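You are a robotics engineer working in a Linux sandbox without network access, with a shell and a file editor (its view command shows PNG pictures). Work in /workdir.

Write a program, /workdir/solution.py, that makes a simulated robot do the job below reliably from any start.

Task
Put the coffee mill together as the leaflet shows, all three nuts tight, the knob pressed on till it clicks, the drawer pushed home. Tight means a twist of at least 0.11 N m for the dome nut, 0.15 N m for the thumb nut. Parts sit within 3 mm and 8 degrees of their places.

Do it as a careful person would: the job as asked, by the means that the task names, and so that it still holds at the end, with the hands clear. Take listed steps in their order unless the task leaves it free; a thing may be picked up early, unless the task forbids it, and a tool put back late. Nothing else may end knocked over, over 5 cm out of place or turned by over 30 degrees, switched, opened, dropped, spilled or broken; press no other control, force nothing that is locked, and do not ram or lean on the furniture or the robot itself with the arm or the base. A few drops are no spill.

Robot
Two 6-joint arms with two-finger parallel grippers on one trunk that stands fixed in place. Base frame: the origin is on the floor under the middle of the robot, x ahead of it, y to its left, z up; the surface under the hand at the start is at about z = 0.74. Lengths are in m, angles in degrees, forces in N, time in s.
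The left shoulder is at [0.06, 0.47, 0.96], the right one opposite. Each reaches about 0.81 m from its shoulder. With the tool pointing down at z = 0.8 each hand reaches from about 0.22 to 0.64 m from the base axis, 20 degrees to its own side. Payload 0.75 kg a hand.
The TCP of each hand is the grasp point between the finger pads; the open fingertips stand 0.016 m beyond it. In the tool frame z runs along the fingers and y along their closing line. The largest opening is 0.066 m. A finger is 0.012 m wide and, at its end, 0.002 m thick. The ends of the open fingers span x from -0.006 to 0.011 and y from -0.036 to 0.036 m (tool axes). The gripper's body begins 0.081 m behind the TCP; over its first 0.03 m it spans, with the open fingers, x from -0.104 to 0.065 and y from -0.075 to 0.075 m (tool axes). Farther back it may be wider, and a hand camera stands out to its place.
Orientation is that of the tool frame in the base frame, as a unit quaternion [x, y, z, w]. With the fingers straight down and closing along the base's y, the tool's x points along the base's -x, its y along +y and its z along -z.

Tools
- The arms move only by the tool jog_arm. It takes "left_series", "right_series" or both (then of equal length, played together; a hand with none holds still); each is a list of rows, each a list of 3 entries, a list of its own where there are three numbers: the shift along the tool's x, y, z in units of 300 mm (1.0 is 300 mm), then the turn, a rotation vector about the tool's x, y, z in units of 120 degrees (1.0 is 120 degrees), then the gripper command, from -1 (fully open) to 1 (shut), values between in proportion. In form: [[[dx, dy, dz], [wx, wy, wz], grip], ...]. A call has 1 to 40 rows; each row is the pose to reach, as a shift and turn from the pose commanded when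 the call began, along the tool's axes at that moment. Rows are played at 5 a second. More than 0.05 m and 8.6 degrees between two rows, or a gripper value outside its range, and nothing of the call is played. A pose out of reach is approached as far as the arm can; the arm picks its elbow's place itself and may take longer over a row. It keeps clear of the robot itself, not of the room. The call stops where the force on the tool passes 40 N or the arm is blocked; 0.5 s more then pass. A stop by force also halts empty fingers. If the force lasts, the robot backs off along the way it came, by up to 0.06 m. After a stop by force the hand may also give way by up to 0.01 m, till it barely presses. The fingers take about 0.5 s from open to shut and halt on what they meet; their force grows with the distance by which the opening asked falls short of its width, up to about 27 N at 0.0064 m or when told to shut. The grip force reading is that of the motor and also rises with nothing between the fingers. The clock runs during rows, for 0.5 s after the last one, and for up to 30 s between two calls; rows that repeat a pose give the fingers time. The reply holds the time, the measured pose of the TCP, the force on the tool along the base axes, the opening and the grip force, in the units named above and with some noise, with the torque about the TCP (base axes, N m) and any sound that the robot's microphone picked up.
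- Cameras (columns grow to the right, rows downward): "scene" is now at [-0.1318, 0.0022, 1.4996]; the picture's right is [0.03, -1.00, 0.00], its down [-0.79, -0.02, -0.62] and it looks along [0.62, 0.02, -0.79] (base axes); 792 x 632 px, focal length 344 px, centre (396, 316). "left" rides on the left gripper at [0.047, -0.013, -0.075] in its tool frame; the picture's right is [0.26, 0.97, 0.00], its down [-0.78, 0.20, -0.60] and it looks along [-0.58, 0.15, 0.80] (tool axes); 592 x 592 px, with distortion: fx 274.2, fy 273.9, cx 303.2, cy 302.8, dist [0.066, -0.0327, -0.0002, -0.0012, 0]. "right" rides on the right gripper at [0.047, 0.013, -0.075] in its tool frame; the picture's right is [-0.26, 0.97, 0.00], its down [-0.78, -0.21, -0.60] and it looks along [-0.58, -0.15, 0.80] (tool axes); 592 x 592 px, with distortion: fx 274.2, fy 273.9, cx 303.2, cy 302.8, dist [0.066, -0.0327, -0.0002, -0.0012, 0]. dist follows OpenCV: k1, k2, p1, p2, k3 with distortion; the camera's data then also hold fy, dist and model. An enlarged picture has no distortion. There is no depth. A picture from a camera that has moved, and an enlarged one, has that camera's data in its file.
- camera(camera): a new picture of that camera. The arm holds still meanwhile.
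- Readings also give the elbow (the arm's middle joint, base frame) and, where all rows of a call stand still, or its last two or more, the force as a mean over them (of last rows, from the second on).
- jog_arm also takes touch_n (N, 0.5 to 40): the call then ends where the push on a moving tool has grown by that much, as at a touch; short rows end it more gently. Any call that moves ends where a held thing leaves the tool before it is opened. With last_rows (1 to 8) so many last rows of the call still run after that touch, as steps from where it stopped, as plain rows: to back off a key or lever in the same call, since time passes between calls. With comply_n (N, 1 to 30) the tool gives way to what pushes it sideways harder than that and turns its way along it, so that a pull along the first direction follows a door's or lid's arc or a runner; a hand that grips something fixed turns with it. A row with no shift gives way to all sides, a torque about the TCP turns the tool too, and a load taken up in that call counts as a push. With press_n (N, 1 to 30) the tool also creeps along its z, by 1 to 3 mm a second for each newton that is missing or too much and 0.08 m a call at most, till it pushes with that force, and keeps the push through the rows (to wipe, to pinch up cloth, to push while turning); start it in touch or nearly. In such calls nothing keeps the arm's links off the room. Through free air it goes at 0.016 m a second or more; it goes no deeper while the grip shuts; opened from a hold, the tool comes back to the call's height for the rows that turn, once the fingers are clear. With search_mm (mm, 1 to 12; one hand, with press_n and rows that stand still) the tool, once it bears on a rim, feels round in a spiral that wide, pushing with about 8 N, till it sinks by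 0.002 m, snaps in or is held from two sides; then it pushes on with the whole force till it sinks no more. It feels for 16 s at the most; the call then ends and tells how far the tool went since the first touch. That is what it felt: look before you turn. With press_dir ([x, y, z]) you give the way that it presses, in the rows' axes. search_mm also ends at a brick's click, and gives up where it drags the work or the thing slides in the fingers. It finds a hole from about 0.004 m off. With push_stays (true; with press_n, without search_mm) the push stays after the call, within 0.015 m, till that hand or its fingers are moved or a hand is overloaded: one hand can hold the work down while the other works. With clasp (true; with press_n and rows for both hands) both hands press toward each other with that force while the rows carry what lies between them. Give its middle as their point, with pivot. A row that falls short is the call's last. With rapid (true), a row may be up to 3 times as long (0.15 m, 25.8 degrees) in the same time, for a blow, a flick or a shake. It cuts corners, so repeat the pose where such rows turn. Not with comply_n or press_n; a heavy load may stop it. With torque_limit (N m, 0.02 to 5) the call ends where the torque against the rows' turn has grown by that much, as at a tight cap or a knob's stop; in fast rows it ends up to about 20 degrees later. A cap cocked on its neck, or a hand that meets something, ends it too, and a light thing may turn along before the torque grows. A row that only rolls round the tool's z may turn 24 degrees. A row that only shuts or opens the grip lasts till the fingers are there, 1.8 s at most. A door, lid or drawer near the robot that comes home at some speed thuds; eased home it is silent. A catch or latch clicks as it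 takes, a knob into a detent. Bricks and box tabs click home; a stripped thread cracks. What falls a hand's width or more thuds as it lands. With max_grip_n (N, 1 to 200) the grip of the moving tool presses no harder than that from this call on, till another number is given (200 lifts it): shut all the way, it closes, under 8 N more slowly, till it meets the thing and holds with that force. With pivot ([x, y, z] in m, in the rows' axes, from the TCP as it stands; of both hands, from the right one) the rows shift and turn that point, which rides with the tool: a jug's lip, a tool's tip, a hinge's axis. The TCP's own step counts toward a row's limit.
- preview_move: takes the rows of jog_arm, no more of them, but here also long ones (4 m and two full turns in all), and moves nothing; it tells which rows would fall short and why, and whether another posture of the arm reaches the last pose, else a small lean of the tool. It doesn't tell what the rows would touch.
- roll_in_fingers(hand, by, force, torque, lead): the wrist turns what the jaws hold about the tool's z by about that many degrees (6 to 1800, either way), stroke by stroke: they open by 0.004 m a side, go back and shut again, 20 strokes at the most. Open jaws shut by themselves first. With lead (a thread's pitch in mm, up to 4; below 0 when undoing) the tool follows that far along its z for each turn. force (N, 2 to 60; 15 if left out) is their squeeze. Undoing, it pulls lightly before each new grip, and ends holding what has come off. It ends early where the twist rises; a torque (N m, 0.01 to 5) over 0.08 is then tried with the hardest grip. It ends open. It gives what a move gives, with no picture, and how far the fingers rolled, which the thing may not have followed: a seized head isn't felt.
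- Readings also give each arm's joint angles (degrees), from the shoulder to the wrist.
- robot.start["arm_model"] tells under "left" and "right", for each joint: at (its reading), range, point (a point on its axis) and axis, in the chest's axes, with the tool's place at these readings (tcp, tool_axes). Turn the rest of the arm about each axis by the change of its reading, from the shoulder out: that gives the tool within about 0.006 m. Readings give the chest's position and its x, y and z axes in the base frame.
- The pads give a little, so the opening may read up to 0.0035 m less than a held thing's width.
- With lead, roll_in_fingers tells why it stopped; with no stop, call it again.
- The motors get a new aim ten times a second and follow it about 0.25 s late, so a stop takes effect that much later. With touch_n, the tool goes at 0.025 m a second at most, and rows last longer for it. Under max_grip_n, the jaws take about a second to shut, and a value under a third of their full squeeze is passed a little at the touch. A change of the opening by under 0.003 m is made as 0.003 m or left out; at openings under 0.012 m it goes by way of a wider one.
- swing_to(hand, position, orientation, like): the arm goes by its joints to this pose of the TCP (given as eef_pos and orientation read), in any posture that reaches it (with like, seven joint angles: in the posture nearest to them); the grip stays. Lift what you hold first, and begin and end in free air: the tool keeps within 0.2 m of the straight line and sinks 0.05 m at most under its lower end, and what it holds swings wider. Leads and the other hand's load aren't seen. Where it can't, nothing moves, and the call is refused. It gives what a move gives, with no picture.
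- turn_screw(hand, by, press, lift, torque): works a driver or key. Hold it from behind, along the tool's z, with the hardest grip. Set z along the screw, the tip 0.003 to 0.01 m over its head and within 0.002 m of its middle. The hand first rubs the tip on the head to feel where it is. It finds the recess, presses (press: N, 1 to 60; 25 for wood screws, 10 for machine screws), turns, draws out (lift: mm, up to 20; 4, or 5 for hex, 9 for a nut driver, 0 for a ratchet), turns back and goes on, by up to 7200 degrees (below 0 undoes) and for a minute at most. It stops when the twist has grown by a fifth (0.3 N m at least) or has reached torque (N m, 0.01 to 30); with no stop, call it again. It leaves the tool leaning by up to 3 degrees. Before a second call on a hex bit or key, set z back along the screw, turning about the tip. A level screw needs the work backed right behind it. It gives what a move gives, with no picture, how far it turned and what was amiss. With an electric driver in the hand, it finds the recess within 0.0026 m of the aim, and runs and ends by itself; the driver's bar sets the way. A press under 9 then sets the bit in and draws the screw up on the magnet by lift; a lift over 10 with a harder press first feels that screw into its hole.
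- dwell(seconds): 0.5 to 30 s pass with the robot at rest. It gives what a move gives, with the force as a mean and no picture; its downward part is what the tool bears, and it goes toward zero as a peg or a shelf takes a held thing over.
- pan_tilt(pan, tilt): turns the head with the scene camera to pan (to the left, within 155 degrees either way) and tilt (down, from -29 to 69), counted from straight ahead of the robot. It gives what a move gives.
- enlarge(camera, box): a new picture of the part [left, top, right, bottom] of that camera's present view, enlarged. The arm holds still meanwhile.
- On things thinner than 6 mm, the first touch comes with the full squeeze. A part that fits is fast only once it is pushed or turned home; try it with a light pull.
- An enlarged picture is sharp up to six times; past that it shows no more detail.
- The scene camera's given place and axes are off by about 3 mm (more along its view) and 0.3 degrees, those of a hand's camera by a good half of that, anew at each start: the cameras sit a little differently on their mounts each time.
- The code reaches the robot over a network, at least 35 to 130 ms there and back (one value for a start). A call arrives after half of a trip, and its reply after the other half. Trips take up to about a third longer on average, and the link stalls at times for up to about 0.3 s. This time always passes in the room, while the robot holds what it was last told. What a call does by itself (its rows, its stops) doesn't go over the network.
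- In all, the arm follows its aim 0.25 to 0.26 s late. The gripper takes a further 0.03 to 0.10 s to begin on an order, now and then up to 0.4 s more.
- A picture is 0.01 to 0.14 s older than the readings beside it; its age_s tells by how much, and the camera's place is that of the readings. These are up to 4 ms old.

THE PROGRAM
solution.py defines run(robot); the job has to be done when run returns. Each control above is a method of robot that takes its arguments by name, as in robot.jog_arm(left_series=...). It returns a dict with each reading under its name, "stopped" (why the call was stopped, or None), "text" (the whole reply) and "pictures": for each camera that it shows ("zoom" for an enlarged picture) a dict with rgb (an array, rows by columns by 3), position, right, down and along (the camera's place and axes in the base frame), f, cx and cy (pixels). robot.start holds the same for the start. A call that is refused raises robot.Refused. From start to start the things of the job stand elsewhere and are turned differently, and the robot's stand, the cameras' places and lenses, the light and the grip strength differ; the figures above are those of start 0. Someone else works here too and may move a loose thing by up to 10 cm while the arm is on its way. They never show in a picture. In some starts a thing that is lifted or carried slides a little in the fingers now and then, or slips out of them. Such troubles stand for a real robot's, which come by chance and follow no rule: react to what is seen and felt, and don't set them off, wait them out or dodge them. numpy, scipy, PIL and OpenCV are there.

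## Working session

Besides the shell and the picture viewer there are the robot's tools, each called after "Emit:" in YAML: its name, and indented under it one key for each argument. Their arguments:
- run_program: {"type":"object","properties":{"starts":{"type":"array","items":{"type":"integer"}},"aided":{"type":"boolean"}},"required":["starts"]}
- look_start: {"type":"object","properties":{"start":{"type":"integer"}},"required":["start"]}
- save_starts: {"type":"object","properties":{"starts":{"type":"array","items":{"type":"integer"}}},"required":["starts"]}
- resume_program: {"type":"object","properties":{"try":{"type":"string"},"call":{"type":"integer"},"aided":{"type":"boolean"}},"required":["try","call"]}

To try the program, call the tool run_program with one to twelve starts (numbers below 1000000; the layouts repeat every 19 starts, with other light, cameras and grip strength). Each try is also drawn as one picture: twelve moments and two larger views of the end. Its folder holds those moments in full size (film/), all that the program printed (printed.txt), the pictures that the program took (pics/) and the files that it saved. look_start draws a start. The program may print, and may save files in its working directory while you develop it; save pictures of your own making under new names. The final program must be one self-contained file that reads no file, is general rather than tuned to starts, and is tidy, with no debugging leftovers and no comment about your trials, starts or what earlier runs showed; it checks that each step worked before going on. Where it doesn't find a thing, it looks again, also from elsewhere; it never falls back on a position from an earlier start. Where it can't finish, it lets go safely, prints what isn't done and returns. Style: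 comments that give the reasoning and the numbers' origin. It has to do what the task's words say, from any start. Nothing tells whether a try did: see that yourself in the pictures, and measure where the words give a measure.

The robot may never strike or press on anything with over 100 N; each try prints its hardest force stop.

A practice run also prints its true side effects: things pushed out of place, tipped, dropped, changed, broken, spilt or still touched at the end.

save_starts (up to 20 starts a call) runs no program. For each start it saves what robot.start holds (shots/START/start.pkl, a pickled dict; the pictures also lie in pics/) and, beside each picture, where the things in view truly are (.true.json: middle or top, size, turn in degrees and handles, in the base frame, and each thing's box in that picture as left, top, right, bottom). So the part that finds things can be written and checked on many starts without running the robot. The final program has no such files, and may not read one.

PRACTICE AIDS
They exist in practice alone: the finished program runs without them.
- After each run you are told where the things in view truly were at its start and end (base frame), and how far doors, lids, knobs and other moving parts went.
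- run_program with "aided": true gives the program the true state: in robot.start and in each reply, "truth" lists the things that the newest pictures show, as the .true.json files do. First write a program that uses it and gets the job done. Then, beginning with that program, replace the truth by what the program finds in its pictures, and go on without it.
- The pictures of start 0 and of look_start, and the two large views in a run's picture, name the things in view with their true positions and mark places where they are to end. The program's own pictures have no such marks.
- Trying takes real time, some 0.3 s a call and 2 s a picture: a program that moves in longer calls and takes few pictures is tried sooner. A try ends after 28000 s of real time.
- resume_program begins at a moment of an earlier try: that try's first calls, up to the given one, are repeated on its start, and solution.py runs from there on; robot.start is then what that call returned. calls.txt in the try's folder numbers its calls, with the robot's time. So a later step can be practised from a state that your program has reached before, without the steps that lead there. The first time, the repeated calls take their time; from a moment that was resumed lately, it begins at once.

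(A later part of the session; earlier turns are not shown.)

```bash
cd /workdir; cat src/l_run.py; cat dev/build.sh; cat dev/hooks.py; cat dev/t_cap.py
```

```text
# ---------------------------------------------------------------- the job

class Job:
    TRIES = 6  # for each step

    def __init__(self, robot):
        self.bench = Bench(robot)
        self.survey = Survey(self.bench)
        self.hands = Hands(self.bench, self.survey)
        self.spot, self.mill = WorkSpot(self.hands), Mill(self.hands)
        self.nuts = Nuts(self.mill)

    def steps(self):
        """The leaflet's steps in their order. Each checks its own result, and can be begun again."""
        def parts(*kinds):
            return [(f"the {kind.name} put in", partial(self.mill.add, kind)) for kind in kinds]

        return [("the parts found", self.look_round), ("the case set within reach", self.spot.place_case),
                *parts(CONE, RING, HOPPER),
                ("the first thumb nut tight", partial(self.nuts.thumb_nut, 0)),
                ("the second thumb nut tight", partial(self.nuts.thumb_nut, 1)),
                *parts(BUSH, SPRING, COLLAR, CRANK),
                ("the dome nut tight", self.nuts.dome_nut), ("the knob pressed on", self.mill.press_knob),
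                ("the drawer pushed home", self.mill.push_drawer)]

    def look_round(self):
        for arm in self.bench.arms:
            arm.hold()
        self.survey.overview()
        self.bench.calibrate()
        self.survey.look_closer()

    def clear_hands(self):
        """Set down what a hand still holds, note what it has lost, and take the hands out of the work."""
        # The hand that leans most may be under the other one.
        for arm in sorted(self.bench.arms, key=lambda arm: lean_of(arm.pose)):
            arm.hold()
            thing = next((thing for thing in self.bench.things if thing.parent is arm), None)
            if thing is None:
                if not self.bench.parked(arm):
                    self.hands.let_go(arm)
            elif thing.kind is CASE:
                self.hands.release(thing)
            elif arm.gap > 3 * MM:
                if thing.kind is DRAWER:
                    self.mill.back_out(thing)
                self.bench.retreat(arm)
                self.hands.see_held(thing)
                self.hands.put_back(thing)
            else:
                # What slipped out over its seat may have dropped into it.
                seats = [seat for seat in self.mill.seats.get(thing.kind, []) if norm(offset(seat.pose(), thing.pose)[:2]) < 0.01]
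                if seats:
                    seats[0].assume(thing, seats[0].rest)
                else:
                    thing.parent = thing.local = None
                self.hands.let_go(arm)

    def recover(self):
        self.clear_hands()
        self.survey.overview()
        self.survey.look_closer()

    def attempt(self, step):
        """Tells whether a step came off."""
        for count in range(self.TRIES):
            try:
                if count:
                    self.recover()
                step()
                return True
            except Exception as trouble:  # whatever went wrong, the hands have to be cleared
                print(f"Trouble: {trouble}.")
                if not isinstance(trouble, Trouble): print('Trouble', traceback.format_exc())  # dev
        return False

    def finish(self):
        self.clear_hands()
        for arm in self.bench.arms:
            self.bench.park(arm)

    def run(self, first=0):
        steps = self.steps()[first:]
        while steps and self.attempt(steps[0][1]):
            self.mill.checkpoint(f's{len(self.steps()) - len(steps) + 1:02d}')  # dev
            steps.pop(0)
        self.attempt(self.finish)
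        print("Not done: " + ", ".join(name for name, _ in steps) + "." if steps else "The mill is put together.")


def run(robot):
    Job(robot).run()
#!/bin/bash
# usage: build.sh [dev tail files...]
cd /workdir; cat src/*.py dev/hooks.py "$@" > solution.py; python -m py_compile solution.py && python -c "
import time;t=time.time();exec(open('/workdir/solution.py').read());print('import',round(time.time()-t,2))"


# ================================================================ development hooks
import pickle, time, io, base64, zlib, traceback
np.set_printoptions(precision=3, suppress=True, linewidth=220)
KINDS = {k.name: k for k in list(globals().values()) if isinstance(k, Kind)}
TRUE_NAMES = {'mill case': CASE, 'cone burr': CONE, 'ring burr': RING, 'bean hopper': HOPPER, 'thumb nut': THUMB_NUT, 'shaft bush': BUSH,
              'burr spring': SPRING, 'thrust collar': COLLAR, 'mill crank': CRANK, 'dome nut': DOME_NUT, 'crank knob': KNOB,
              'grounds drawer': DRAWER, 'parts block': BLOCK, 'coffee mill leaflet': LEAFLET}


class Spy:
    """Counts calls and keeps the last truth."""
    def __init__(self, robot, calls=0):
        self.r, self.start, self.Refused, self.calls, self.t, self.pics = robot, robot.start, robot.Refused, calls, 0, 0
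        self.truth = robot.start.get('truth') or []; self.all = list(self.truth)

    def __getattr__(self, name):
        def call(**kw):
            r = getattr(self.r, name)(**kw)
            self.calls += 1
            self.pics += len(r.get('pictures') or {})
            self.t = r.get('t', self.t)
            if r.get('pictures'): self.truth = r.get('truth') or []; self.all += self.truth
            extra = [l for l in r['text'].split('\n') if name not in ('camera', 'enlarge') and not any(l.startswith(k) for k in ('t:', 'left_', 'right_', 'chest', 'head pan', 'left joints', 'right joints', 'truth'))]
            if extra or r['stopped']: print(f'   [{self.calls} {name}]', r['stopped'], ' | '.join(extra)[:400])
            return r
        return call


def true_pose(t):
    k = TRUE_NAMES[t['name']]
    W = standing(*t['centre'][:2], t['foot_top_z'][0], t['yaw'] * DEG)
    if t['tilt'] > 45:
        return standing(*t['centre'], t['yaw'] * DEG + np.pi) @ spin(y=t['tilt'] * DEG) @ shift(*-k.shape.middle)
    return W @ shift(*(-k.shape.middle * [1, 1, 0]))


COUNT = [0]
def fitted(self, pictures, sights, x, slots):
    COUNT[0] += 1
    ims = []
    for p in pictures:
        im = p.rgb.copy()
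        for own in sights.values():
            for s in own:
                if s.picture is p and len(s.points):
                    for u in np.rint(p.pixels(carry(s.place(x), s.points))).astype(int):
                        im[max(u[1], 0):u[1] + 2, max(u[0], 0):u[0] + 2] = (0, 255, 0)
        ims.append(im)
    names = '+'.join(t.kind.name.split()[0] for t in slots)
    h = max(i.shape[0] for i in ims)
    cv2.imwrite(f'ov{COUNT[0]:03d}_{names}.jpg', np.hstack([np.pad(i, ((0, h - i.shape[0]), (0, 0), (0, 0))) for i in ims])[..., ::-1], [1, 85])
    with open(f'fit{COUNT[0]:03d}.pkl', 'wb') as f:
        pickle.dump(dict(pics=self.robot.pics, cams=[(p.pose, p.given, p.f, p.centre) for p in pictures], fingers=[[at for _, at in p.fingers] for p in pictures], arms=[(a.side, a.pose, a.gap) for a in self.arms],
                         things=[(t.kind.name, t.local, self.things.index(t.parent) if t.parent in self.things else getattr(t.parent, 'side', None)) for t in self.things],
                         doubts=[(self.things.index(t), d.axes, d.spread, d.pivot, x[sl]) for t, (d, sl) in slots.items()], truth=self.robot.truth), f)
    print(f' fit {COUNT[0]} call {self.robot.calls} t {self.robot.t}:', '; '.join(
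        f'{t.kind.name} {(x[sl] @ d.axes)[:3] / MM} {(x[sl] @ d.axes)[3:] / DEG}'.replace('  ', ' ') for t, (d, sl) in
        [(t, (d, sl)) for t, (d, sl) in slots.items()]), '|', ' '.join(f'{t.kind.name.split()[0]}:' + '/'.join(f'{s.support:.2f}({len(s.points)})' for s in own) for t, own in sights.items()))
Bench.fitted = fitted
np.set_printoptions(precision=1, suppress=True, linewidth=220)


class _P(pickle.Pickler):
    def persistent_id(self, o):
        if isinstance(o, Spy): return 'robot'
        if isinstance(o, Kind): return 'kind:' + o.name
        if isinstance(o, Picture): return 'pic:' + repr((o.f, o.centre.tolist(), o.size.tolist()))
    def reducer_override(self, o):
        if type(o).__name__ in ('Arm', 'Linkage', 'Thing', 'Bench', 'Hands', 'Job', 'Survey', 'WorkSpot', 'Mill', 'Nuts', 'Seat'):
            return (getattr, (Make(), 'x')) if False else (dict, (), None, None, iter([('__cls__', type(o).__name__), *o.__dict__.items()]))
        return NotImplemented


def dump_state(obj, name):
    with open(name, 'wb') as f: _P(f).dump((obj, obj.bench.robot.calls, COUNT[0]))


def load_state(blob, robot):
    class U(pickle.Unpickler):
        def persistent_load(self, i):
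            if i == 'robot': return robot
            if i.startswith('kind:'): return KINDS[i[5:]]
            f, c, s = eval(i[4:]); p = Picture.__new__(Picture); p.f, p.centre, p.size = f, np.array(c), np.array(s); return p
    raw, robot.calls, COUNT[0] = U(io.BytesIO(zlib.decompress(base64.b64decode(blob)))).load()
    memo = {}
    def build(o):
        if id(o) in memo: return memo[id(o)]
        if isinstance(o, dict) and '__cls__' in o:
            cls = globals()[o['__cls__']]; n = memo[id(o)] = cls.__new__(cls)
            n.__dict__.update({k: build(v) for k, v in o.items() if k != '__cls__'}); return n
        if type(o) is list: n = memo[id(o)] = []; n += [build(v) for v in o]; return n
        if type(o) is dict: return {k: build(v) for k, v in o.items()}
        return o
    return build(raw)


def truth_things(bench, noise=2 * MM):
    rng = np.random.default_rng(1)
    for t in bench.robot.all:
        if t['name'] in TRUE_NAMES and t['centre'][0] < 1:
            k, W = TRUE_NAMES[t['name']], true_pose(t)
            if not any(o.kind is k and norm(o.pose[:3, 3] - W[:3, 3]) < .02 for o in bench.things):
                bench.things.append(Thing(k, shift(*(rng.normal(size=2) * noise), 0) @ W))
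    print([(t.kind.name) for t in bench.things])


JOB = []
def checkpoint(self, name):
    job = JOB[0]
    for a in job.bench.arms: a.heard = ''
    dump_state(job, f'state_{name}.pkl'); print(f'=== {name} at call', job.bench.robot.calls, 't', job.bench.robot.t, 'cpu', round(time.process_time()))
Mill.checkpoint = checkpoint


def rated(self, score, kind, place, thing):
    if thing and score > .25: print('  rated', kind.name, round(score, 2), place[:2, 3] / MM, round(lean_of(place) / DEG), round(yaw_of(place) / DEG))
Survey.rated = rated


def compare(self, thing):
    T = [t for t in self.bench.robot.truth if t['centre'][0] < 1]
    cases = [t for t in T if TRUE_NAMES.get(t['name']) is CASE]
    own = [t for t in T if TRUE_NAMES.get(t['name']) is thing.kind]
    if cases and own:
        C = true_pose(cases[0]); mine = inv(self.case.pose) @ thing.pose
        if abs(wrap(yaw_of(C) - yaw_of(self.case.pose))) > 1.5: C = C @ spin(z=np.pi)
        t = min(own, key=lambda t: norm(offset(inv(C) @ true_pose(t), mine)[:3])); L = inv(C) @ true_pose(t)
        print('  TRUE', thing.kind.name, L[:3, 3] / MM, 'yaw', round(yaw_of(L) / DEG), 'tilt', t['tilt'], '| mine', mine[:3, 3] / MM, round(yaw_of(mine) / DEG), '| case', C[:2, 3] / MM, round(yaw_of(C) / DEG, 1))
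Mill.compare = compare

import builtins
LOG = []
def print(*a, **k):
    if not LOG: LOG.append(open('log.txt', 'w') if not globals().get('OFFLINE') else OFFLINE)
    builtins.print(*a, **k, file=LOG[0], flush=True)
    if a and isinstance(a[0], str) and a[0].startswith(('Trouble', 'Not done', 'The mill')): builtins.print(*a, **k)


def run(robot):
    spy = Spy(robot)
    try:
        if 'BLOB' in globals():
            JOB.append(load_state(BLOB, spy)); JOB[0].bench.tell(robot.start) if 'left_eef_pos' in robot.start else None
        else:
            JOB.append(Job(spy))
        if 'LAST' in globals():
            steps = JOB[0].steps()[:LAST]; JOB[0].steps = lambda: steps
        JOB[0].run(globals().get('FIRST', 0))
    except Exception:
        print(traceback.format_exc()); builtins.print(traceback.format_exc()[-900:])
    builtins.print('calls', spy.calls, 't', spy.t, 'pics', spy.pics, 'cpu', round(time.process_time()))

_jog = Arm.jog
def _capped(self, *a, **k):
    if self.robot.t > 2700: builtins.print('time cap'); raise SystemExit
    return _jog(self, *a, **k)
Arm.jog = _capped
Job.TRIES = 4
```

```bash
cd /workdir; cat src/e_arm.py; ls runs/051_start63 | head -20; ls runs/051_start63 | wc -l
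```

```text
# ---------------------------------------------------------------- arms

class Linkage:
    """Kinematics of one arm: waist, shoulder, elbow and a ball wrist (roll, pitch, roll)."""

    JOINTS = [0, 1, 3, 4, 5, 6]  # the third of the seven readings is a dummy

    def __init__(self, model, chest):
        at = np.array(model["at"]) * DEG
        points = np.array(model["point"]) + chest
        self.shoulder = points[1]
        self.upper = norm(points[3] - points[1])
        self.fore = norm(points[5] - points[3])
        self.hand = norm(np.array(model["tcp"]) + chest - points[5])
        # The upper arm is cranked forward by this angle.
        self.crank = np.arctan2(norm((points[3] - points[1])[:2]), (points[3] - points[1])[2]) - at[1]
        # The left arm counts its turning joints the other way round.
        way = np.sign(model["axis"][0][2])
        self.signs = np.array([way, 1, 1, way, 1, way])
        self.limits = np.array(model["range"])[self.JOINTS].T * DEG

    def frames(self, q):
        """Poses of the forearm, from the elbow along z, and of the tool."""
        q = q * self.signs
        waist = rot((0, 0, q[0]))
        elbow = self.shoulder + waist @ rot((0, q[1] + self.crank, 0))[:, 2] * self.upper
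        fore = waist @ rot((0, q[1] + q[2], 0))
        tool = fore @ rot((0, 0, q[3])) @ rot((0, q[4], 0)) @ rot((0, 0, q[5]))
        return pose(fore, elbow), pose(tool, elbow + fore[:, 2] * self.fore + tool[:, 2] * self.hand)

    def forward(self, q):
        return self.frames(q)[1]

    def inverse(self, tools):
        """Joint angles for any array of tool poses, elbow up and forearm least rolled; NaN out of reach."""
        x, y, z = np.moveaxis(tools[..., :3, 3] - tools[..., :3, 2] * self.hand - self.shoulder, -1, 0)
        span = np.sqrt(x * x + y * y + z * z)
        span = np.where((span > 0.1) & (span < self.upper + self.fore), span, np.nan)
        lift = np.arccos((self.upper ** 2 + span ** 2 - self.fore ** 2) / (2 * self.upper * span))
        elbow = np.arccos((span ** 2 - self.upper ** 2 - self.fore ** 2) / (2 * self.upper * self.fore)) + self.crank
        waist, shoulder = np.arctan2(y, x), np.arctan2(np.hypot(x, y), z) - lift - self.crank
        rest = about(1, -shoulder - elbow) @ about(2, -waist) @ tools[..., :3, :3]
        roll = wrap(np.arctan2(rest[..., 1, 2], rest[..., 0, 2]), np.pi)
        rest = about(2, -roll) @ rest
        pitch, turn = np.arctan2(rest[..., 0, 2], rest[..., 2, 2]), np.arctan2(rest[..., 1, 0], rest[..., 1, 1])
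        return np.stack([waist, shoulder, elbow, roll, pitch, turn], -1) * self.signs

    def margin(self, q):
        """How far the posture is from the joints' ends, a stretched elbow and a straight wrist. Near a
        straight wrist the robot may choose the posture with the forearm turned over."""
        ends = np.minimum(q - self.limits[0], self.limits[1] - q).min(-1) - DEG
        return np.min([ends, q[..., 2] - self.crank - 6 * DEG, q[..., 4] - 12 * DEG, 85 * DEG - abs(q[..., 3])], 0)


class Arm:
    """One arm. pose and posture are the true ones, as far as the calibration knows them."""

    ROW_SHIFT, ROW_TURN = 0.045, 8 * DEG  # just under the robot's limits for one row
    OPEN = 0.066
    SHOULDER = np.array([0, -1, 0, 0, 0, 0])  # the change of posture that raises the whole arm
    # How far the command has to lead each joint before it follows, backward and forward
    # (measured by stepping each joint). The shoulder also sags under the arm's weight.
    STICKING = np.array([[-0.12, -2.0, -0.6, -0.15, -0.3, -0.15], [0.12, -0.35, 0.05, 0.1, 0.1, 0.15]]) * DEG
    FIRM = 8  # N; in a free descent the joints' friction alone reads as 4 to 7 N
    WOUND_UP = 0.022  # the waist and the wrist are soft: this far ahead, the command pushes with about 11 N
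    parent = None

    def __init__(self, robot, side):
        start = robot.start
        self.robot, self.side = robot, side
        self.links = Linkage(start["arm_model"][side], np.array(start["chest position"]))
        self.zero = np.zeros(6)  # true joint angles less the read ones
        self.heard = ""  # the sounds that the replies have told of
        self.note(start)
        self.command, self.opening = self.read.copy(), self.OPEN
        self.lens = Picture(start["pictures"][side])
        self.given_mount = inv(self.read) @ self.lens.given
        self.mount = self.fit_mount(self.lens)

    def fit_mount(self, picture):
        """The camera's true place on the hand, from the fingers' edges. It is given about 2 mm off."""
        spread = np.array([2 * MM] * 3 + [0.17 * DEG] * 3)
        sights = [Sight(picture, FINGER, lambda x, at=at: inv(nudged(self.given_mount, x)) @ at, solid=False)
                  for _, at in self.pieces(np.eye(4), self.gap)[:2]]
        return nudged(self.given_mount, refine(sights, search(sights, np.zeros(6), np.diag(spread)), spread)[0])

    def note(self, reply):
        side = self.side
        self.joints = np.array(reply[side + "_joint angles"])[Linkage.JOINTS] * DEG
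        self.gap, self.force = reply[side + "_finger_gap"], np.array(reply[side + "_wrist_force"])
        self.torque = np.array(reply[side + "_torque"])
        self.heard += "".join(line for line in reply["text"].splitlines() if "heard" in line)
        self.settle(pose(Rotation.from_quat(reply[side + "_orientation"]).as_matrix(), reply[side + "_eef_pos"]))

    def settle(self, read):
        self.read = read
        self.pose = self.local = self.corrected(read, self.joints, self.zero)
        # The pose is given more finely than the joint angles.
        exact, rough = self.links.inverse(self.pose), self.joints + self.zero
        self.posture = exact if np.abs(exact - rough).max() < DEG else rough

    def corrected(self, read, joints, zero):
        return self.links.forward(joints + zero) @ inv(self.links.forward(joints)) @ read

    @staticmethod
    def pieces(tool, gap):
        """The fingers and the hand, as (shape, pose)."""
        return [(FINGER, tool @ np.diag([1, side, 1, 1]) @ shift(y=gap / 2)) for side in (1, -1)] + [(HAND, tool)]

    def body(self, q, gap):
        """The same with the forearm, in a posture."""
        forearm, tool = self.links.frames(q)
        return self.pieces(tool, gap) + [(FOREARM, forearm)]

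    def strain(self, tools):
        """How awkward each tool pose is; infinite out of reach. The arm errs most along the line from
        its shoulder, the more the farther it is stretched, so the jaws had best close across that line."""
        q = self.links.inverse(tools) - self.zero
        bend, margin = q[..., 2] - self.links.crank, self.links.margin(q)
        strain = (np.maximum(50 * DEG - bend, 0) / (25 * DEG)) ** 2 + (q[..., 3] / (50 * DEG)) ** 2 \
            + (np.maximum(35 * DEG - q[..., 4], 0) / (20 * DEG)) ** 2 + (q[..., 5] / (110 * DEG)) ** 2
        return np.where(margin > DEG, strain + (np.maximum(10 * DEG - margin, 0) / (4 * DEG)) ** 2, np.inf)

    def reach(self, tool):
        q = self.links.inverse(tool)
        if not self.links.margin(q - self.zero) > 0:
            raise Trouble(f"the {self.side} hand cannot reach there")
        return q

    # -------- moves

    def jog(self, commands, openings, **options):
        """Play commanded poses, each with its opening of the jaws. Tells whether all were played."""
        moves = [inv(self.command) @ command for command in commands]
        rows = [[(m[:3, 3] / 0.3).round(7).tolist(), (rotvec(m) / (120 * DEG)).round(7).tolist(),
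                 float(np.clip(1 - 2 * opening / self.OPEN, -1, 1))] for m, opening in zip(moves, openings)]
        reply = self.robot.jog_arm(**{self.side + "_series": rows}, **options)
        self.note(reply)
        self.command, self.opening = commands[-1], openings[-1]
        self.twist, self.stopped = -self.torque @ self.pose[:3, 2], reply["stopped"] or ""
        if self.stopped or "out of reach" in reply["text"]:
            self.hold()
            return False
        return True

    def play(self, commands, **options):
        """The same for any number of poses, with rows added where a step is too long."""
        poses = []
        for goal in commands:
            last = poses[-1] if poses else self.command
            step = offset(last, goal)
            poses += between(last, goal, int(max(norm(step[:3]) / self.ROW_SHIFT, norm(step[3:]) / self.ROW_TURN)) + 1)
        return all(self.jog(poses[first:first + 40], [self.opening] * 40, **options) for first in range(0, len(poses), 40))

    def press(self, way, force, **options):
        """Push along way with a force for a moment, then ease off."""
        self.jog([self.command] * 6, [self.opening] * 6, press_n=force, press_dir=(way @ self.command[:3, :3]).tolist(), **options)
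        self.hold()

    def aim(self, command):
        """A short step to a commanded pose. It scatters by 0.1 mm where a jogged row scatters by 0.4 mm."""
        self.command = command
        try:
            reply = self.robot.swing_to(
                hand=self.side, position=command[:3, 3].tolist(), like=np.insert(self.links.inverse(command) / DEG, 2, 0).tolist(),
                orientation=Rotation.from_matrix(command[:3, :3]).as_quat().tolist())
        except self.robot.Refused as refusal:
            raise Trouble(f"the {self.side} arm refuses a step ({refusal})") from None
        self.note(reply)
        return not reply["stopped"]

    def at_ease(self, q):
        """The command under which the arm stays in a posture and presses on nothing."""
        return self.links.forward(q - self.zero + self.STICKING.mean(0))

    def hold(self):
        """Rest where the arm is. This also makes the command known again after a stop."""
        self.aim(self.at_ease(self.posture))

    def follow(self, postures, speed=0.2):
        """Pass through the postures, setting off and arriving gently: the soft joints would swing."""
        postures = np.array([self.posture, *postures])
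        poses = [self.links.forward(q) for q in postures]
        steps = [offset(a, b) for a, b in zip(poses, poses[1:])]
        # A turn of one radian takes as long as 0.28 m of way.
        length = np.r_[0, np.cumsum([max(norm(s[:3]), 0.28 * norm(s[3:]), 1e-6) for s in steps])]
        rows = int(length[-1] / speed * 5) + 4
        pace = np.minimum(np.minimum(np.arange(rows) + 0.5, rows - np.arange(rows) - 0.5), 3.5)
        marks = np.r_[0, np.cumsum(pace)] / pace.sum() * length[-1]
        path = np.array([np.interp(marks, length, joint) for joint in postures.T]).T
        change = np.diff(path, axis=0)
        share = np.minimum(np.abs(change) / np.abs(change).max(1, keepdims=True).clip(1e-9) * 5, 1)
        lead = np.where(change > 0, self.STICKING[1], self.STICKING[0]) * share
        if not self.play([self.links.forward(q) for q in path[1:] + lead - self.zero]):
            raise Trouble(f"the {self.side} arm was stopped on its way")

    def line(self, goal, speed=0.1):
        """Go straight to a tool pose, or as far toward it as the arm reaches."""
        postures = self.links.inverse(np.array(between(self.pose, goal, 12)))
        self.follow(postures[np.cumprod(self.links.margin(postures - self.zero) > 0) > 0], speed)

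    def rise(self, height):
        self.line(shift(z=height) @ self.pose)

    def set_opening(self, opening):
        self.opening = min(opening, self.OPEN)
        self.play([self.command])

    def push(self, way):
        """How far the command is ahead of the tool along way: friction, and what the tool presses on."""
        return (self.command[:3, 3] - self.read[:3, 3]) @ way

    def miss(self, goal, point):
        """What is missing for a point of the tool to be where it is at the goal."""
        return carry(goal, point) - carry(self.pose, point)

    def step(self, move, turn, point, swing):
        """A short step of a point of the tool. A joint that turns back first sticks. The shoulder sticks
        for up to 2 degrees, so it waits instead, and the wrist makes up for it by a slight tilt. With swing,
        the elbow waits as well. The waist sticks for 0.1 degrees either way, which is added."""
        here, changes = self.links.forward(self.posture), self.posture + 1e-4 * np.eye(6)
        rates = np.array([offset(here @ shift(*point), self.links.forward(q) @ shift(*point)) for q in changes]).T / 1e-4
        # 0.1 mm off the place counts as much as 0.5 degrees of tilt.
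        weights = np.repeat([1 / (0.1 * MM), 1 / (0.5 * DEG)], 3)
        rates, wanted = rates * weights[:, None], np.r_[move, turn] * weights
        change = np.linalg.solve(rates, wanted)
        if swing or change[1] < 0 and move[2] < -0.5 * MM:
            change = np.linalg.lstsq(rates * [1, 0, not swing, 1, 1, 1], wanted, rcond=None)[0]
        command, way = self.links.inverse(self.command), np.sign(change[0])
        slack = max(0.08 * DEG - way * (command - self.links.inverse(self.read))[0], 0)
        change[0] += way * slack * min(abs(change[0]) / (0.03 * DEG), 1)
        return self.aim(self.links.forward(command + change))

    def creep(self, goal, point=PAD, way=-UP, fine=18 * MM, pace=2 * MM, gain=0.5, exact=np.inf, swing=False):
        """Bring a point of the tool to its place at the goal along way, and tell how far short it stopped.

        The arm is only exact while it keeps going one way in even steps, so the last, fine part of the
        way goes at that pace. Each step mends a share (gain) of the sideways miss. On the last 3 mm the
        steps shorten while that miss is more than exact. On a level way the shoulder and the elbow stick
        for 6 mm and more; swing does without them, for a way across the line from the shoulder."""
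        lefts, lead = [], self.links.inverse(self.command) - self.links.inverse(self.read)
        if way[2] < -0.5 and lead[1] < -1.1 * DEG:
            # The shoulder would stick till its command has come round.
            self.aim(self.links.forward(self.links.inverse(self.command) + self.SHOULDER * (lead[1] + 0.7 * DEG)))
        for _ in range(80):
            miss = self.miss(goal, point)
            left = miss @ way
            across, turn = miss - left * way, offset(self.pose, goal)[3:]
            print('   creep', (miss / MM).round(1), (offset(self.pose, goal)[3:] / DEG).round(1), 'lead', (self.command[:3, 3] - self.read[:3, 3]) / MM, 'f', self.force)  # dev
            waiting = left < 3 * MM and norm(across) > exact and left > -MM
            if left < 0.4 * pace and not waiting:
                break
            lefts.append((left, self.push(way)))
            # Something is in the way when the command runs ahead while the tool stands still.
            stalled = any(old - left < 1.2 * MM and lefts[-1][1] - push > 2.5 * MM for old, push in lefts[-7:])
            if stalled and (self.push(way) > self.WOUND_UP if swing else self.force @ -way > self.FIRM):
                break
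            if left > fine + 6 * MM and not swing:
                move = way * min(left - fine, 18 * MM) + 0.9 * across
                pivot = self.command[:3, 3] + self.pose[:3, :3] @ point
                moved = self.play(between(self.command, nudged(self.command, np.r_[move, 0.8 * turn], pivot), 2))
            else:
                moved = self.step(way * (0.6 * MM if waiting else pace) + gain * across, 0.8 * gain * turn, point, swing)
            if not moved:
                self.hold()
                break
        return self.miss(goal, point) @ way
calls.txt
film
film.png
fit001.pkl
fit002.pkl
fit003.pkl
fit004.pkl
fit005.pkl
fit006.pkl
fit007.pkl
fit008.pkl
fit009.pkl
fit010.pkl
fit011.pkl
fit012.pkl
fit013.pkl
fit014.pkl
fit015.pkl
fit016.pkl
fit017.pkl
382
```

```bash
cd /workdir; for s in 54 40 62 63; do echo "== $s"; grep -E '^===|^Trouble' runs/051_start$s/log.txt | cut -c1-120; done
```

```text
== 54
=== s01 at call 27 t 55.2 cpu 21
=== s02 at call 48 t 89.8 cpu 28
=== s03 at call 111 t 148.7 cpu 33
=== s04 at call 188 t 215.2 cpu 40
=== s05 at call 261 t 282.9 cpu 49
=== s06 at call 457 t 593.1 cpu 92
=== s07 at call 591 t 835.4 cpu 120
=== s08 at call 645 t 883.5 cpu 129
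=== s09 at call 693 t 931.5 cpu 139
=== s10 at call 743 t 983.0 cpu 149
=== s11 at call 792 t 1035.2 cpu 162
=== dome_on at call 833 t 1076.6 cpu 173
=== s12 at call 1056 t 1430.0 cpu 229
=== s13 at call 1152 t 1557.9 cpu 257
=== s14 at call 1260 t 1664.5 cpu 273
== 40
=== s01 at call 27 t 57.8 cpu 21
=== s02 at call 128 t 177.9 cpu 35
=== s03 at call 177 t 227.7 cpu 40
=== s04 at call 234 t 289.6 cpu 46
=== s05 at call 290 t 350.7 cpu 55
=== s06 at call 415 t 599.5 cpu 81
=== s07 at call 544 t 858.2 cpu 109
=== s08 at call 599 t 911.8 cpu 119
=== s09 at call 642 t 960.7 cpu 129
=== s10 at call 692 t 1012.7 cpu 138
=== s11 at call 804 t 1135.1 cpu 165
=== dome_on at call 844 t 1179.2 cpu 177
=== s12 at call 1487 t 2157.1 cpu 289
=== s13 at call 1548 t 2244.5 cpu 307
Trouble: the jaws missed the drawer.
Trouble: the drawer does not go home.
Trouble: the drawer does not go home.
Trouble: the drawer does not go home.
== 62
=== s01 at call 25 t 56.8 cpu 21
=== s02 at call 151 t 199.3 cpu 40
=== s03 at call 226 t 300.5 cpu 70
=== s04 at call 337 t 415.2 cpu 81
=== s05 at call 397 t 473.9 cpu 90
=== s06 at call 564 t 823.5 cpu 123
=== s07 at call 728 t 1104.8 cpu 156
=== s08 at call 913 t 1271.1 cpu 173
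=== s09 at call 963 t 1317.9 cpu 180
=== s10 at call 1002 t 1358.9 cpu 188
=== s11 at call 1053 t 1419.3 cpu 200
=== dome_on at call 1094 t 1459.2 cpu 209
=== s12 at call 1367 t 1870.0 cpu 276
=== s13 at call 1592 t 2100.2 cpu 324
=== s14 at call 1797 t 2307.4 cpu 349
== 63
=== s01 at call 27 t 59.8 cpu 22
=== s02 at call 74 t 113.2 cpu 28
=== s03 at call 120 t 156.8 cpu 33
=== s04 at call 193 t 227.8 cpu 42
=== s05 at call 249 t 283.2 cpu 49
=== s06 at call 370 t 515.4 cpu 75
=== s07 at call 548 t 837.0 cpu 143
=== s08 at call 610 t 898.3 cpu 152
=== s09 at call 655 t 943.4 cpu 162
=== s10 at call 705 t 993.2 cpu 171
=== s11 at call 753 t 1048.9 cpu 184
=== dome_on at call 789 t 1093.7 cpu 197
Trouble: the fingers met something above the dome nut.
=== dome_on at call 1044 t 1388.2 cpu 255
=== s12 at call 1517 t 2078.1 cpu 336
=== s13 at call 1615 t 2181.6 cpu 354
=== s14 at call 1744 t 2324.3 cpu 373
```

```bash
cd /workdir; awk '/=== dome_on/{p=1} /=== s12/{p=0} p' runs/051_start63/log.txt | grep -v creep | cut -c1-190 | head -230
```

```text
=== dome_on at call 789 t 1093.7 cpu 197
hold 3.3 left 330 -80 70 0.015
 fit 115 call 793 t 1105.2: case [-1.7 1.1 -0.1] [-0.9 -0.  0. ]; cone burr [0. 0. 0.] [-0.2 -0.3 -0.3]; crank [-0.  0.2 0. ] [-0.2 0.1 0. ]; dome nut [ 0.1 -0.1 0.1] [0. 0. 0.] | case:0.98(
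height dome nut [ 0.1 -0.1  7.9] 0.0 0
crank seen 0 11 9
crank seen 0 47 4
 fit 116 call 801 t 1114.3: case [-0.5 1.5 1.1] [-0.6 -0.3 0.4]; cone burr [-0.  0. -0.1] [ 0.7 0. -0.4]; crank [ 0. -0.1 -0.1] [0.1 0.2 0. ]; dome nut [ 0.1 -0.1 -1.1] [0. 0. 0.] | case:0.9
height dome nut [ 0.1 -0.1  6.8] 0.0 0
crank left 340
settle [ 1.2 -0.3 14.2]
settle [-0.4 -0.8 10.5]
hand [0.2 0.2 7.7] trim [0. 0. 0.]
turn 0.04 idle 0.01 22.8 [-0.7  1.  -0.7] 43 end [ 0.  -1.8  7.7]
crank seen 336 97 8
 fit 117 call 826 t 1141.6: case [ 0.3 0.2 -0.3] [-0.  0. -0.3]; cone burr [ 0. 0. -0.] [0.4 0.1 0.7]; crank [-0.2 0.2 -0.1] [0.4 1.1 0. ]; dome nut [ 0.1 -0.  0.3] [0. 0. 0.] | case:0.99(18
height dome nut [ 0.1 -0.   7.1] 0.0 0
crank left 317
settle [-0.4 -0.6  5.5]
settle [ 0.2 -0.8  4. ]
hand [0.3 0.4 4.5] trim [0. 0. 0.]
turn 0.03 idle -0.03 22.8 [ 3.6 -2.9 -1.2] 43 end [-0.6 -0.6  4.6]
crank seen 336 148 7
 fit 118 call 852 t 1168.9: case [-0.3 -0.1 -0.3] [-0.1 0.2 0.1]; cone burr [ 0. -0.  0.1] [0.3 0.3 0.1]; crank [-0.2 0.2 0. ] [0.3 0.5 0. ]; dome nut [0.1 0.1 0.1] [0. 0. 0.] | case:1.00(16
height dome nut [0.1 0.1 7.1] 0.0 0
crank left 293
settle [ 0.7 -0.2  5.5]
settle [-0.1 -0.2  4.9]
hand [-0.4  0.3  1.1] trim [0. 0. 0.]
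turn 0.09 idle -0.0 23.1 [-2.8  4.3 -2.7] 44 end [-0.1 -0.9  1.5]
crank seen 327 123 12
 fit 119 call 876 t 1194.9: case [ 0.2 -0.1 -0.5] [-0.  0.1 -0.2]; cone burr [ 0. -0.  0.2] [0.2 0.2 0.1]; crank [-0.4 -0.2 0.2] [ 0.1 -0.7 0. ]; dome nut [0.1 0.1 0.2] [0. 0. 0.] | case:0.9
height dome nut [0.1 0.1 7.3] 0.0 0
crank left 260
settle [-0.1 -0.   1.8]
settle [-0.2  0.2  1.6]
hand [-0.1  0.8  0.9] trim [0. 0. 0.]
turn 0.06 idle 0.02 22.8 [-10.4  13.2   0.2] 43 end [-0.9 -0.9  0.9]
crank seen 339 79 7
 fit 120 call 900 t 1220.9: case [ 0.3 -0.1 -0. ] [-0.  0.1 0.1]; cone burr [ 0. -0. 0.] [ 0.  0.1 -1. ]; crank [-0. -0.2 0. ] [ 0.1 -0.1 0. ]; dome nut [-0. -0. -0.2] [0. 0. 0.] | case:0.99
height dome nut [-0.  -0.   7.1] 0.0 0
crank left 238
settle [-0.4  0.6  1.7]
settle [-0.2 -0.4  4.1]
hand [ 0.3 -0.3  0.7] trim [0. 0. 0.]
turn 0.05 idle -0.04 23.1 [  9.1 -10.3   4.3] 43 end [-0.8 -0.3  1.4]
crank seen 330 153 6
 fit 121 call 923 t 1245.6: case [ 0.4 -0.2 0.4] [0.1 0.1 0. ]; cone burr [ 0. -0.  0.1] [0.3 0.2 0.2]; crank [ 0. -0.1 0.1] [ 0.7 -0.1 0. ]; dome nut [-0.1 0.1 -0.3] [0. 0. 0.] | case:0.97(
height dome nut [-0.1  0.1  6.8] 0.0 0
crank left 208
hand [ 0.7 -0.2  1.4] trim [0. 0. 0.]
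turn 0.01 idle 0.03 23.1 [ 3.8 -3.4  1.1] 44 end [-0.4 -0.9  0.5]
crank seen 279 29 6
crank seen 279 142 0
 fit 122 call 932 t 1259.0: case [-0.9 0.2 0.2] [-0.1 -0.3 0.2]; cone burr [-0. -0. -0.1] [ 1.  0.1 -0.5]; crank [ 0.1 -0.1 -0. ] [0. 0.6 0. ]; dome nut [-0.2 -0.1 -0.6] [0. 0. 0.] | case:0.
height dome nut [-0.2 -0.1  6.2] 0.0 0
crank left 127
settle [0.2 0.4 3.3]
hand [-0.2 -0.3  0.6] trim [0. 0. 0.]
turn 0.04 idle -0.03 23.1 [ 3.6 -4.4  1.7] 43 end [-0.5 -0.1  1.1]
crank seen 321 27 9
crank seen 324 77 3
 fit 123 call 950 t 1280.2: case [-0.1 0.4 0.7] [-0.1 -0.3 0. ]; cone burr [-0. -0. -0.2] [ 0.5 0.1 -1.1]; crank [ 0.2 0.1 -0.1] [-0.1 0.3 0. ]; dome nut [-0. -0.1 -0.7] [0. 0. 0.] | case:0.
height dome nut [-0.  -0.1  5.5] 0.0 0
crank left 90
settle [-0.4 -0.9  3.7]
settle [0.6 0.5 2.5]
hand [-0.3  0.5  2.9] trim [0. 0. 0.]
turn 0.06 idle 0.01 23.1 [-3.7  5.1 -1.7] 43 end [-0.   0.1  3.2]
crank seen 312 60 10
 fit 124 call 977 t 1308.2: case [ 0.7 -0.3 -1.1] [ 0.2 0.5 -0.2]; cone burr [ 0. -0.  0.3] [ 0.3 0.2 -0.5]; crank [ 0.4 -0.  0.2] [-0.4 0.  0. ]; dome nut [-0.1 -0.1 0.9] [0. 0. 0.] | case:
height dome nut [-0.1 -0.1  6.4] 0.0 0
crank left 41
settle [ 1.   0.3 -1.6]
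hand [-0.2 -0.3 -0.9] trim [0. 0. 0.]
turn 0.03 idle -0.02 23.1 [ 0.4 -2.1  1.3] 20 end [-0.6  0.1 -0.9]
crank seen 333 21 9
crank seen 333 69 -6
 fit 125 call 992 t 1323.7: case [-0.5 0.  1.1] [-0.2 -0.4 0.2]; cone burr [ 0. -0. -0.2] [ 0.7 0.4 -1.9]; crank [-0.1 -0.2 -0.1] [0. 0.3 0. ]; dome nut [ 0.2 0. -0.9] [0. 0. 0.] | case:0.99
height dome nut [0.2 0.  5.5] 0.0 0
crank left 12
hand [-1.3 -0.4 -0.6] trim [0. 0. 0.]
turn 0.02 idle -0.06 23.4 [ 3.4 -1.8  1.2] 6 end [-1.2 -0.4 -0.6]
crank seen 351 16 14
crank seen 351 66 6
 fit 126 call 1001 t 1333.5: case [-0.2 0.1 0.1] [-0.1 -0.1 0.1]; cone burr [ 0.  0. -0.1] [0.2 0.1 0.2]; crank [-0.1 -0. -0.1] [0.2 0.3 0. ]; dome nut [ 0.2 0. -0.1] [0. 0. 0.] | case:0.99(
height dome nut [0.2 0.  5.4] 0.0 0
crank left 3
 fit 127 call 1003 t 1342.1: case [ 5.6 -2.8 -1.4] [ 0.7 -0.1 -0.5]; cone burr [-0.  0.  0.1] [ 0.1 -0.4 0.1]; crank [ 0.1 -0. -0. ] [0.1 0.4 0. ] | case:0.92(182) hopper:0.84(221) ring:1.00
  opening 1 35 0.78 70
height dome nut [0.2 0.  5.4] 0.0 0
settle [-1.8 -2.9 -4. ]
Trouble: the fingers met something above the dome nut.
  rated case 0.37 [404.5  60.4] 0 -160
  opening -1 15 0.8 63
  rated drawer 0.56 [532.2 223.7] 0 24
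  rated knob 0.45 [ 397.3 -291.5] 82 36
crank seen 3 47 -3
 fit 128 call 1044 t 1388.2: case [-2.2 0.8 0.3] [-0.9 -0.1 -0.1]; cone burr [0. 0. 0.] [-0.2 0.4 -1.1]; crank [ 0.1 -0.  0. ] [ 0.1 -0.  0. ]; dome nut [0.2 0. 0.2] [-0.2 -0.1 0. ] | case:0
height dome nut [0.2 0.  5.6] 0.2 0
=== dome_on at call 1044 t 1388.2 cpu 255
hold 3.7 left 210 -85 70 0.015
 fit 129 call 1047 t 1396.8: case [-0.3 0.5 -1.1] [-0.1 0.2 0.1]; cone burr [-0. 0. 0.] [ 0.1 -0.2 0.7]; crank [-0.2 0.1 -0. ] [ 0. -0.3 0. ]; dome nut [ 0.2 -0.1 0.7] [0. 0. 0.] | case:0.98
height dome nut [ 0.2 -0.1  6.3] 0.0 0
crank seen 0 27 6
crank seen 0 158 4
 fit 130 call 1061 t 1410.5: case [-0.1 0.3 0.5] [ 0. -0.  0.2]; cone burr [-0. 0. -0.] [ 0.1 -0.1 -0.5]; crank [-0. 0. 0.] [-0.2 0.  0. ]; dome nut [-0. -0.1 -0.6] [0. 0. 0.] | case:1.00(14
height dome nut [-0.  -0.1  5.7] 0.0 0
crank left 11
settle [ 0.1 -1.   8.2]
settle [-0.  -0.   3.1]
hand [-0.4  0.4  2.7] trim [0. 0. 0.]
turn 0.05 idle 0.01 23.1 [ 8.2 -6.9  3.5] 5 end [-0.2  0.5  3.4]
crank seen 0 28 8
crank seen 0 151 10
 fit 131 call 1087 t 1436.1: case [-0.1 -0.1 0.2] [-0. -0. 0.]; cone burr [-0. 0. 0.] [ 0. -0. -0.3]; crank [-0. 0. 0.] [-0.2 0.  0. ]; dome nut [-0. -0.1 -0.1] [0. 0. 0.] | case:1.00(144)/1
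height dome nut [-0.  -0.1  5.6] 0.0 0
crank left 10
settle [-0.1 -0.6  4.4]
settle [ 0.  -0.6  5.8]
hand [-0.2 -0.5  3.5] trim [0. 0. 0.]
turn 0.03 idle -0.02 23.1 [ 4.1 -5.3  1.6] 5 end [-0.2 -0.1  3.4]
crank seen 354 17 8
crank seen 354 136 9
 fit 132 call 1115 t 1463.2: case [-0.  0.2 -0. ] [ 0. -0. 0.]; cone burr [-0. 0. -0.] [ 0. -0.  0.5]; crank [-0.  0.1 -0. ] [-0.2 0.  0. ]; dome nut [-0. -0.1 -0.2] [0. 0. 0.] | case:1.00(1
height dome nut [-0.  -0.1  5.4] 0.0 0
crank left 5
 fit 133 call 1117 t 1472.5: case [ 6.5 -3. -1.7] [ 0.5 -0.2 -0.4]; cone burr [-0.  0.  0.1] [-0. -0.2 -0.8]; crank [ 0. -0.1 -0. ] [0.1 0.2 0. ] | case:0.89(168) hopper:0.91(215) ring:1.00(
  opening 1 28 0.81 76
height dome nut [-0.  -0.1  5.4] 0.0 0
settle [ 0.  -1.1 -4.9]
hand [0.4 0.3 0.7] trim [0. 0. 0.]
turn 0.02 idle -0.01 31.2 [ 1.  -0.1  0.2] -43 end [-0.2 -1.  -1.2]
 fit 134 call 1135 t 1500.7: case [-5.  3.3 1.7] [-0.5 0.3 0.2]; cone burr [0. 0. 0.] [0.2 0.3 4.2]; crank [0.1 0. 0. ] [0.1 0.1 0. ]; dome nut [0.1 0.1 0.5] [0. 0. 0.] | case:1.00(230)/0.60
height dome nut [0.1 0.1 5.3] 0.0 0
settle [ 0.6  0.3 11.1]
settle [-0.1 -0.4 11. ]
hand [ 0.3 -1.1 11.7] trim [-0.1 -0.5 -0.7]
   [1153 jog_arm] stopped in row 4 (left hand): the torque grew by the amount asked; the commanded pose is now the measured one stopped in row 4 (left hand): the torque grew by the amount as
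turn inf idle 0.0 21.6 [-8.4 10.1  0.6] -29 end [-1.2 -5.6 12.5]
 fit 135 call 1157 t 1522.0: case [-0.  0.1 -0.4] [-0.1 0. -0.2]; cone burr [-0. 0. -0.] [ 0.2 -0.2 -3.3]; crank [ 0. -0.1 0. ] [ 0. -0. 0.]; dome nut [0.1 0. 0.5] [0. 0. 0.] | case:1.00(227
height dome nut [0.1 0.  5.8] 0.0 0
settle [-0.6 -1.7 12.2]
settle [ 1.1 -0.   9.7]
hand [ 0.2 -0.8 10.4] trim [-0.1 -0.5 -0.7]
   [1175 jog_arm] stopped in row 4 (left hand): the torque grew by the amount asked; the commanded pose is now the measured one stopped in row 4 (left hand): the torque grew by the amount as
turn inf idle -0.04 21.9 [1.  0.5 1.5] -31 end [-2.  -5.8 10.7]
 fit 136 call 1179 t 1543.3: case [ 0.  0.4 -0. ] [-0. 0. 0.]; cone burr [ 0. 0. -0.] [ 0.1 -0.  0.6]; crank [ 0. -0.1 0. ] [ 0.3 -0.1 0. ]; dome nut [0. 0.1 0.1] [0. 0. 0.] | case:1.00(230)
height dome nut [0.  0.1 6. ] 0.0 0
settle [-0.1 -2.2  9.4]
settle [ 0.6 -0.1  8.9]
hand [-0.3 -0.3  8.2] trim [-0.1 -0.5 -0.7]
   [1198 jog_arm] stopped in row 4 (left hand): the torque grew by the amount asked; the commanded pose is now the measured one stopped in row 4 (left hand): the torque grew by the amount as
turn inf idle -0.02 22.8 [ 9.  -9.6  7.2] -30 end [-2.1 -4.6  9. ]
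 fit 137 call 1202 t 1565.1: case [ 0.1 -0.4 -0. ] [ 0.  0. -0.1]; cone burr [ 0. 0. -0.] [-0.1 0.2 -0.4]; crank [ 0. -0. 0.] [ 0. -0.1 0. ]; dome nut [0.1 0. 0. ] [0. 0. 0.] | case:1.00(224
height dome nut [0.1 0.  6. ] 0.0 0
height dome nut [0.1 0.  6. ] 0.0 0
settle [-0.4 -1.7  8.4]
settle [-0.4  0.6  3.5]
hand [-0.8  0.5  3.7] trim [-0.1 -0.5 -0.7]
turn -0.01 idle -0.0 30.9 [  9.7 -10.7   2.1] -43 end [-0.   0.3  5.1]
 fit 138 call 1223 t 1595.2: case [ 0.2 0.1 -0.3] [-0.  0.  0.1]; cone burr [ 0.  0. -0.1] [-0.2 0.5 -4.5]; crank [ 0.  0.5 -0. ] [ 0. -0. 0.]; dome nut [ 0. -0.2 0.1] [0. 0. 0.] | case:0.99
height dome nut [ 0.  -0.2  5.5] 0.0 0
settle [0.8 0.5 3.8]
settle [-0.7  0.4  1.7]
hand [-0.3  0.4  1.1] trim [-0.1 -0.4  2.3]
turn -0.04 idle -0.01 30.9 [ 0.2  0.  -2. ] -44 end [0.7 0.4 1.5]
 fit 139 call 1246 t 1625.2: case [-0. -0.  0.4] [-0. -0.1 -0. ]; cone burr [ 0. -0. -0.] [-0.1 -0.2 0.2]; crank [0.1 0.2 0. ] [ 0.1 -0.1 0. ]; dome nut [ 0.1 -0. -0. ] [0. 0. 0.] | case:1.0
height dome nut [ 0.1 -0.   4.8] 0.0 0
settle [0.3 0.4 1.7]
settle [-0.   0.3  1.7]
hand [-0.7  0.7 -0.2] trim [ 0.1 -0.   3.3]
turn 0.02 idle -0.03 31.5 [-5.2  5.6 -3.8] -43 end [ 0.  -0.7  1.8]
 fit 140 call 1270 t 1656.7: case [ 0.1 -0. -0.1] [0.1 0.1 0. ]; cone burr [ 0. 0. -0.] [ 0.  0. -0.1]; crank [0. 0. 0.] [-0. -0.1 0. ]; dome nut [ 0. -0.  0.1] [0. 0. 0.] | case:1.00(225)/1
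height dome nut [ 0.  -0.   4.4] 0.0 0
hand [ 0.  -0.4  0.2] trim [ 0.  -0.5  4. ]
turn 0.01 idle -0.01 30.9 [ 1.5  0.  -0.5] -43 end [-0.6  0.2 -2.3]
 fit 141 call 1275 t 1672.0: case [-0.2 -0.1 0. ] [-0. -0. -0.]; cone burr [ 0. 0. -0.] [ 0.1 0. -0.3]; crank [-0.  0.1 -0. ] [-0. 0. 0.]; dome nut [ 0.1 -0.1 0. ] [0. 0. 0.] | case:1.00(229
height dome nut [ 0.1 -0.1  3.8] 0.0 0
hand [-0.6 -0.4 -1.2] trim [-0.3 -0.4  2.6]
turn -0.03 idle -0.05 31.5 [ 0.9 -1.2 -0.2] -43 end [-0.3 -0.2 -1.2]
 fit 142 call 1280 t 1687.0: case [-0.1 0.1 0.2] [ 0. -0. 0.]; cone burr [ 0. 0. -0.] [ 0. -0.1 0. ]; crank [-0.  0.1 0. ] [ 0. -0.1 0. ]; dome nut [ 0. -0. 0.] [0. 0. 0.] | case:1.00(228)/1
height dome nut [ 0.  -0.   3.2] 0.0 0
settle [-0.4  0.2 -2.1]
hand [ 0.4  0.2 -0.3] trim [-0.4 -0.5  1.8]
turn -0.02 idle -0.04 31.5 [-7.4  7.5 -4. ] -43 end [-0.1 -0.   0.1]
 fit 143 call 1287 t 1705.5: case [ 0.3 0.1 -0.3] [-0.1 -0.  0. ]; cone burr [ 0. 0. -0.] [-0. -0. -0.]; crank [-0. -0. 0.] [ 0. -0.3 0. ]; dome nut [ 0.1 0. -0. ] [0. 0. 0.] | case:1.00(227
height dome nut [0.1 0.  2.6] 0.0 0
hand [ 0.1  0.2 -1.5] trim [-0.4 -0.5  1.8]
turn -0.01 idle -0.06 30.9 [-9.6  9.7 -4.4] -43 end [ 0.2  0.6 -0.8]
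 fit 144 call 1292 t 1721.4: case [-0.1 0.2 0.2] [ 0. 0. -0.]; cone burr [ 0. -0. -0.] [ 0. -0.  0.1]; crank [-0. -0. 0.] [-0. -0.1 0. ]; dome nut [0.1 0.1 0.1] [0. 0. 0.] | case:1.00(229)/1
height dome nut [0.1 0.1 2. ] 0.0 0
hand [ 0.   0.6 -1.2] trim [-0.3 -0.1  1.2]
turn -0.02 idle -0.06 30.6 [-1.1  0.5 -0.4] -43 end [-0.2 -0.6  0.1]
 fit 145 call 1297 t 1738.8: case [ 0.3 -0.2 -0.2] [-0.  0.1 -0. ]; cone burr [-0. -0. 0.] [ 0.  0.2 -0.4]; crank [ 0.2 -0.2 0.1] [ 0.2 -0.  0. ]; dome nut [-0.  0.  0.1] [0. 0. 0.] | case:1
height dome nut [-0.   0.   1.6] 0.0 0
hand [ 0.5 -0.5 -0.7] trim [-0.4 -0.4  1.3]
turn -0.06 idle -0.02 30.9 [ 7.7 -8.8  3.3] -44 end [-0.2  0.1 -0.4]
 fit 146 call 1302 t 1756.4: case [-0.2 -0.1 0.2] [-0.1 -0.1 -0. ]; cone burr [0. 0. 0.] [ 0.  0.1 -0.4]; crank [ 0.1 -0.1 0. ] [ 0. -0. 0.]; dome nut [-0. -0.1 0.3] [0. 0. 0.] | case:1.00(2
height dome nut [-0.  -0.1  1.3] 0.0 0
hand [-0.3 -0.1 -0.2] trim [-0.6 -0.4  1.1]
turn -0.03 idle -0.05 30.6 [ 5.4 -6.   3. ] -44 end [-0.1  1.1 -1.2]
 fit 147 call 1307 t 1774.0: case [0.3 0. 0.4] [-0. -0.1 0.1]; cone burr [ 0. 0. -0.] [ 0. -0. -0.1]; crank [0.1 0. 0. ] [ 0.2 -0.  0. ]; dome nut [ 0.1 -0.  0.3] [0. 0. 0.] | case:1.00(230)
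height dome nut [ 0.1 -0.   1. ] 0.0 0
hand [0.9 0.3 0.9] trim [-0.5  0.3  0.5]
   [1309 jog_arm] stopped in row 14 (left hand): the torque grew by the amount asked; the commanded pose is now the measured one stopped in row 14 (left hand): the torque grew by the amount 
turn inf idle -0.01 23.4 [-10.   10.9   0.3] -32 end [ 1.1 -0.9  1.8]
 fit 148 call 1313 t 1783.9: case [-0.2 0.1 -0.7] [ 0.2 -0. -0. ]; cone burr [-0. 0. 0.] [-0.5 -0.4 7.7]; crank [ 0.1 -0.2 0. ] [0.1 0.1 0. ]; dome nut [-0.1 -0.  0.4] [0. 0. 0.] | case:1.00
height dome nut [-0.1 -0.   1.4] 0.0 0
settle [-0.1 -0.4  2.2]
settle [ 0.1 -0.3  4.7]
hand [-0.1 -0.8  3.8] trim [-0.5  0.3  0.5]
   [1333 jog_arm] stopped in row 7 (left hand): the torque grew by the amount asked; the commanded pose is now the measured one stopped in row 7 (left hand): the torque grew by the amount as
turn inf idle -0.0 22.8 [-7.9  8.2  0. ] -33 end [-1.6 -2.5  3.9]
settle [-0.5 -1.3  3.8]
hand [0.4 0.2 0.8] trim [-0.5  0.3  0.5]
turn 0.21 idle 0.0 22.2 [ 3.7 -3.3  0.2] 43 end [-3.4 -3.3  1.2]
settle [-0.6 -1.1  1.7]
hand [ 0.   0.2 -0. ] trim [-0.5  0.3  0.5]
   [1358 jog_arm] stopped in row 26 (left hand): the held thing left the tool; the commanded pose is now the measured one stopped in row 26 (left hand): the held thing left the tool; the com
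turn 0 idle 0.03 0.0 [-7.6  8.1 -2.9] 13 end [-11.2 -10.1  -0.6]
hand [-1.2 -1.6 -0.9] trim [-0.5  0.3  0.5]
   [1362 jog_arm] stopped in row 22 (left hand): the held thing left the tool; the commanded pose is now the measured one stopped in row 22 (left hand): the held thing left the tool; the com
turn 0 idle -0.02 0.0 [-7.9  8.6 -3.6] 1 end [-9.8 -9.4 -2.4]
settle [-1.1 -0.3 -2.2]
settle [ 0.4 -0.2 -1.9]
hand [ 0.6 -0.3 -1.4] trim [-0.5  0.3  0.5]
   [1374 jog_arm] stopped in row 21 (left hand): the held thing left the tool; the commanded pose is now the measured one stopped in row 21 (left hand): the held thing left the tool; the com
turn 0 idle 0.03 0.0 [-0.7  2.4 -0.3] 2 end [-9.4 -9.1 -2.6]
hand [-1.2 -0.8 -1.2] trim [-0.5  0.3  0.5]
   [1378 jog_arm] stopped in row 16 (left hand): the held thing left the tool; the commanded pose is now the measured one stopped in row 16 (left hand): the held thing left the tool; the com
```

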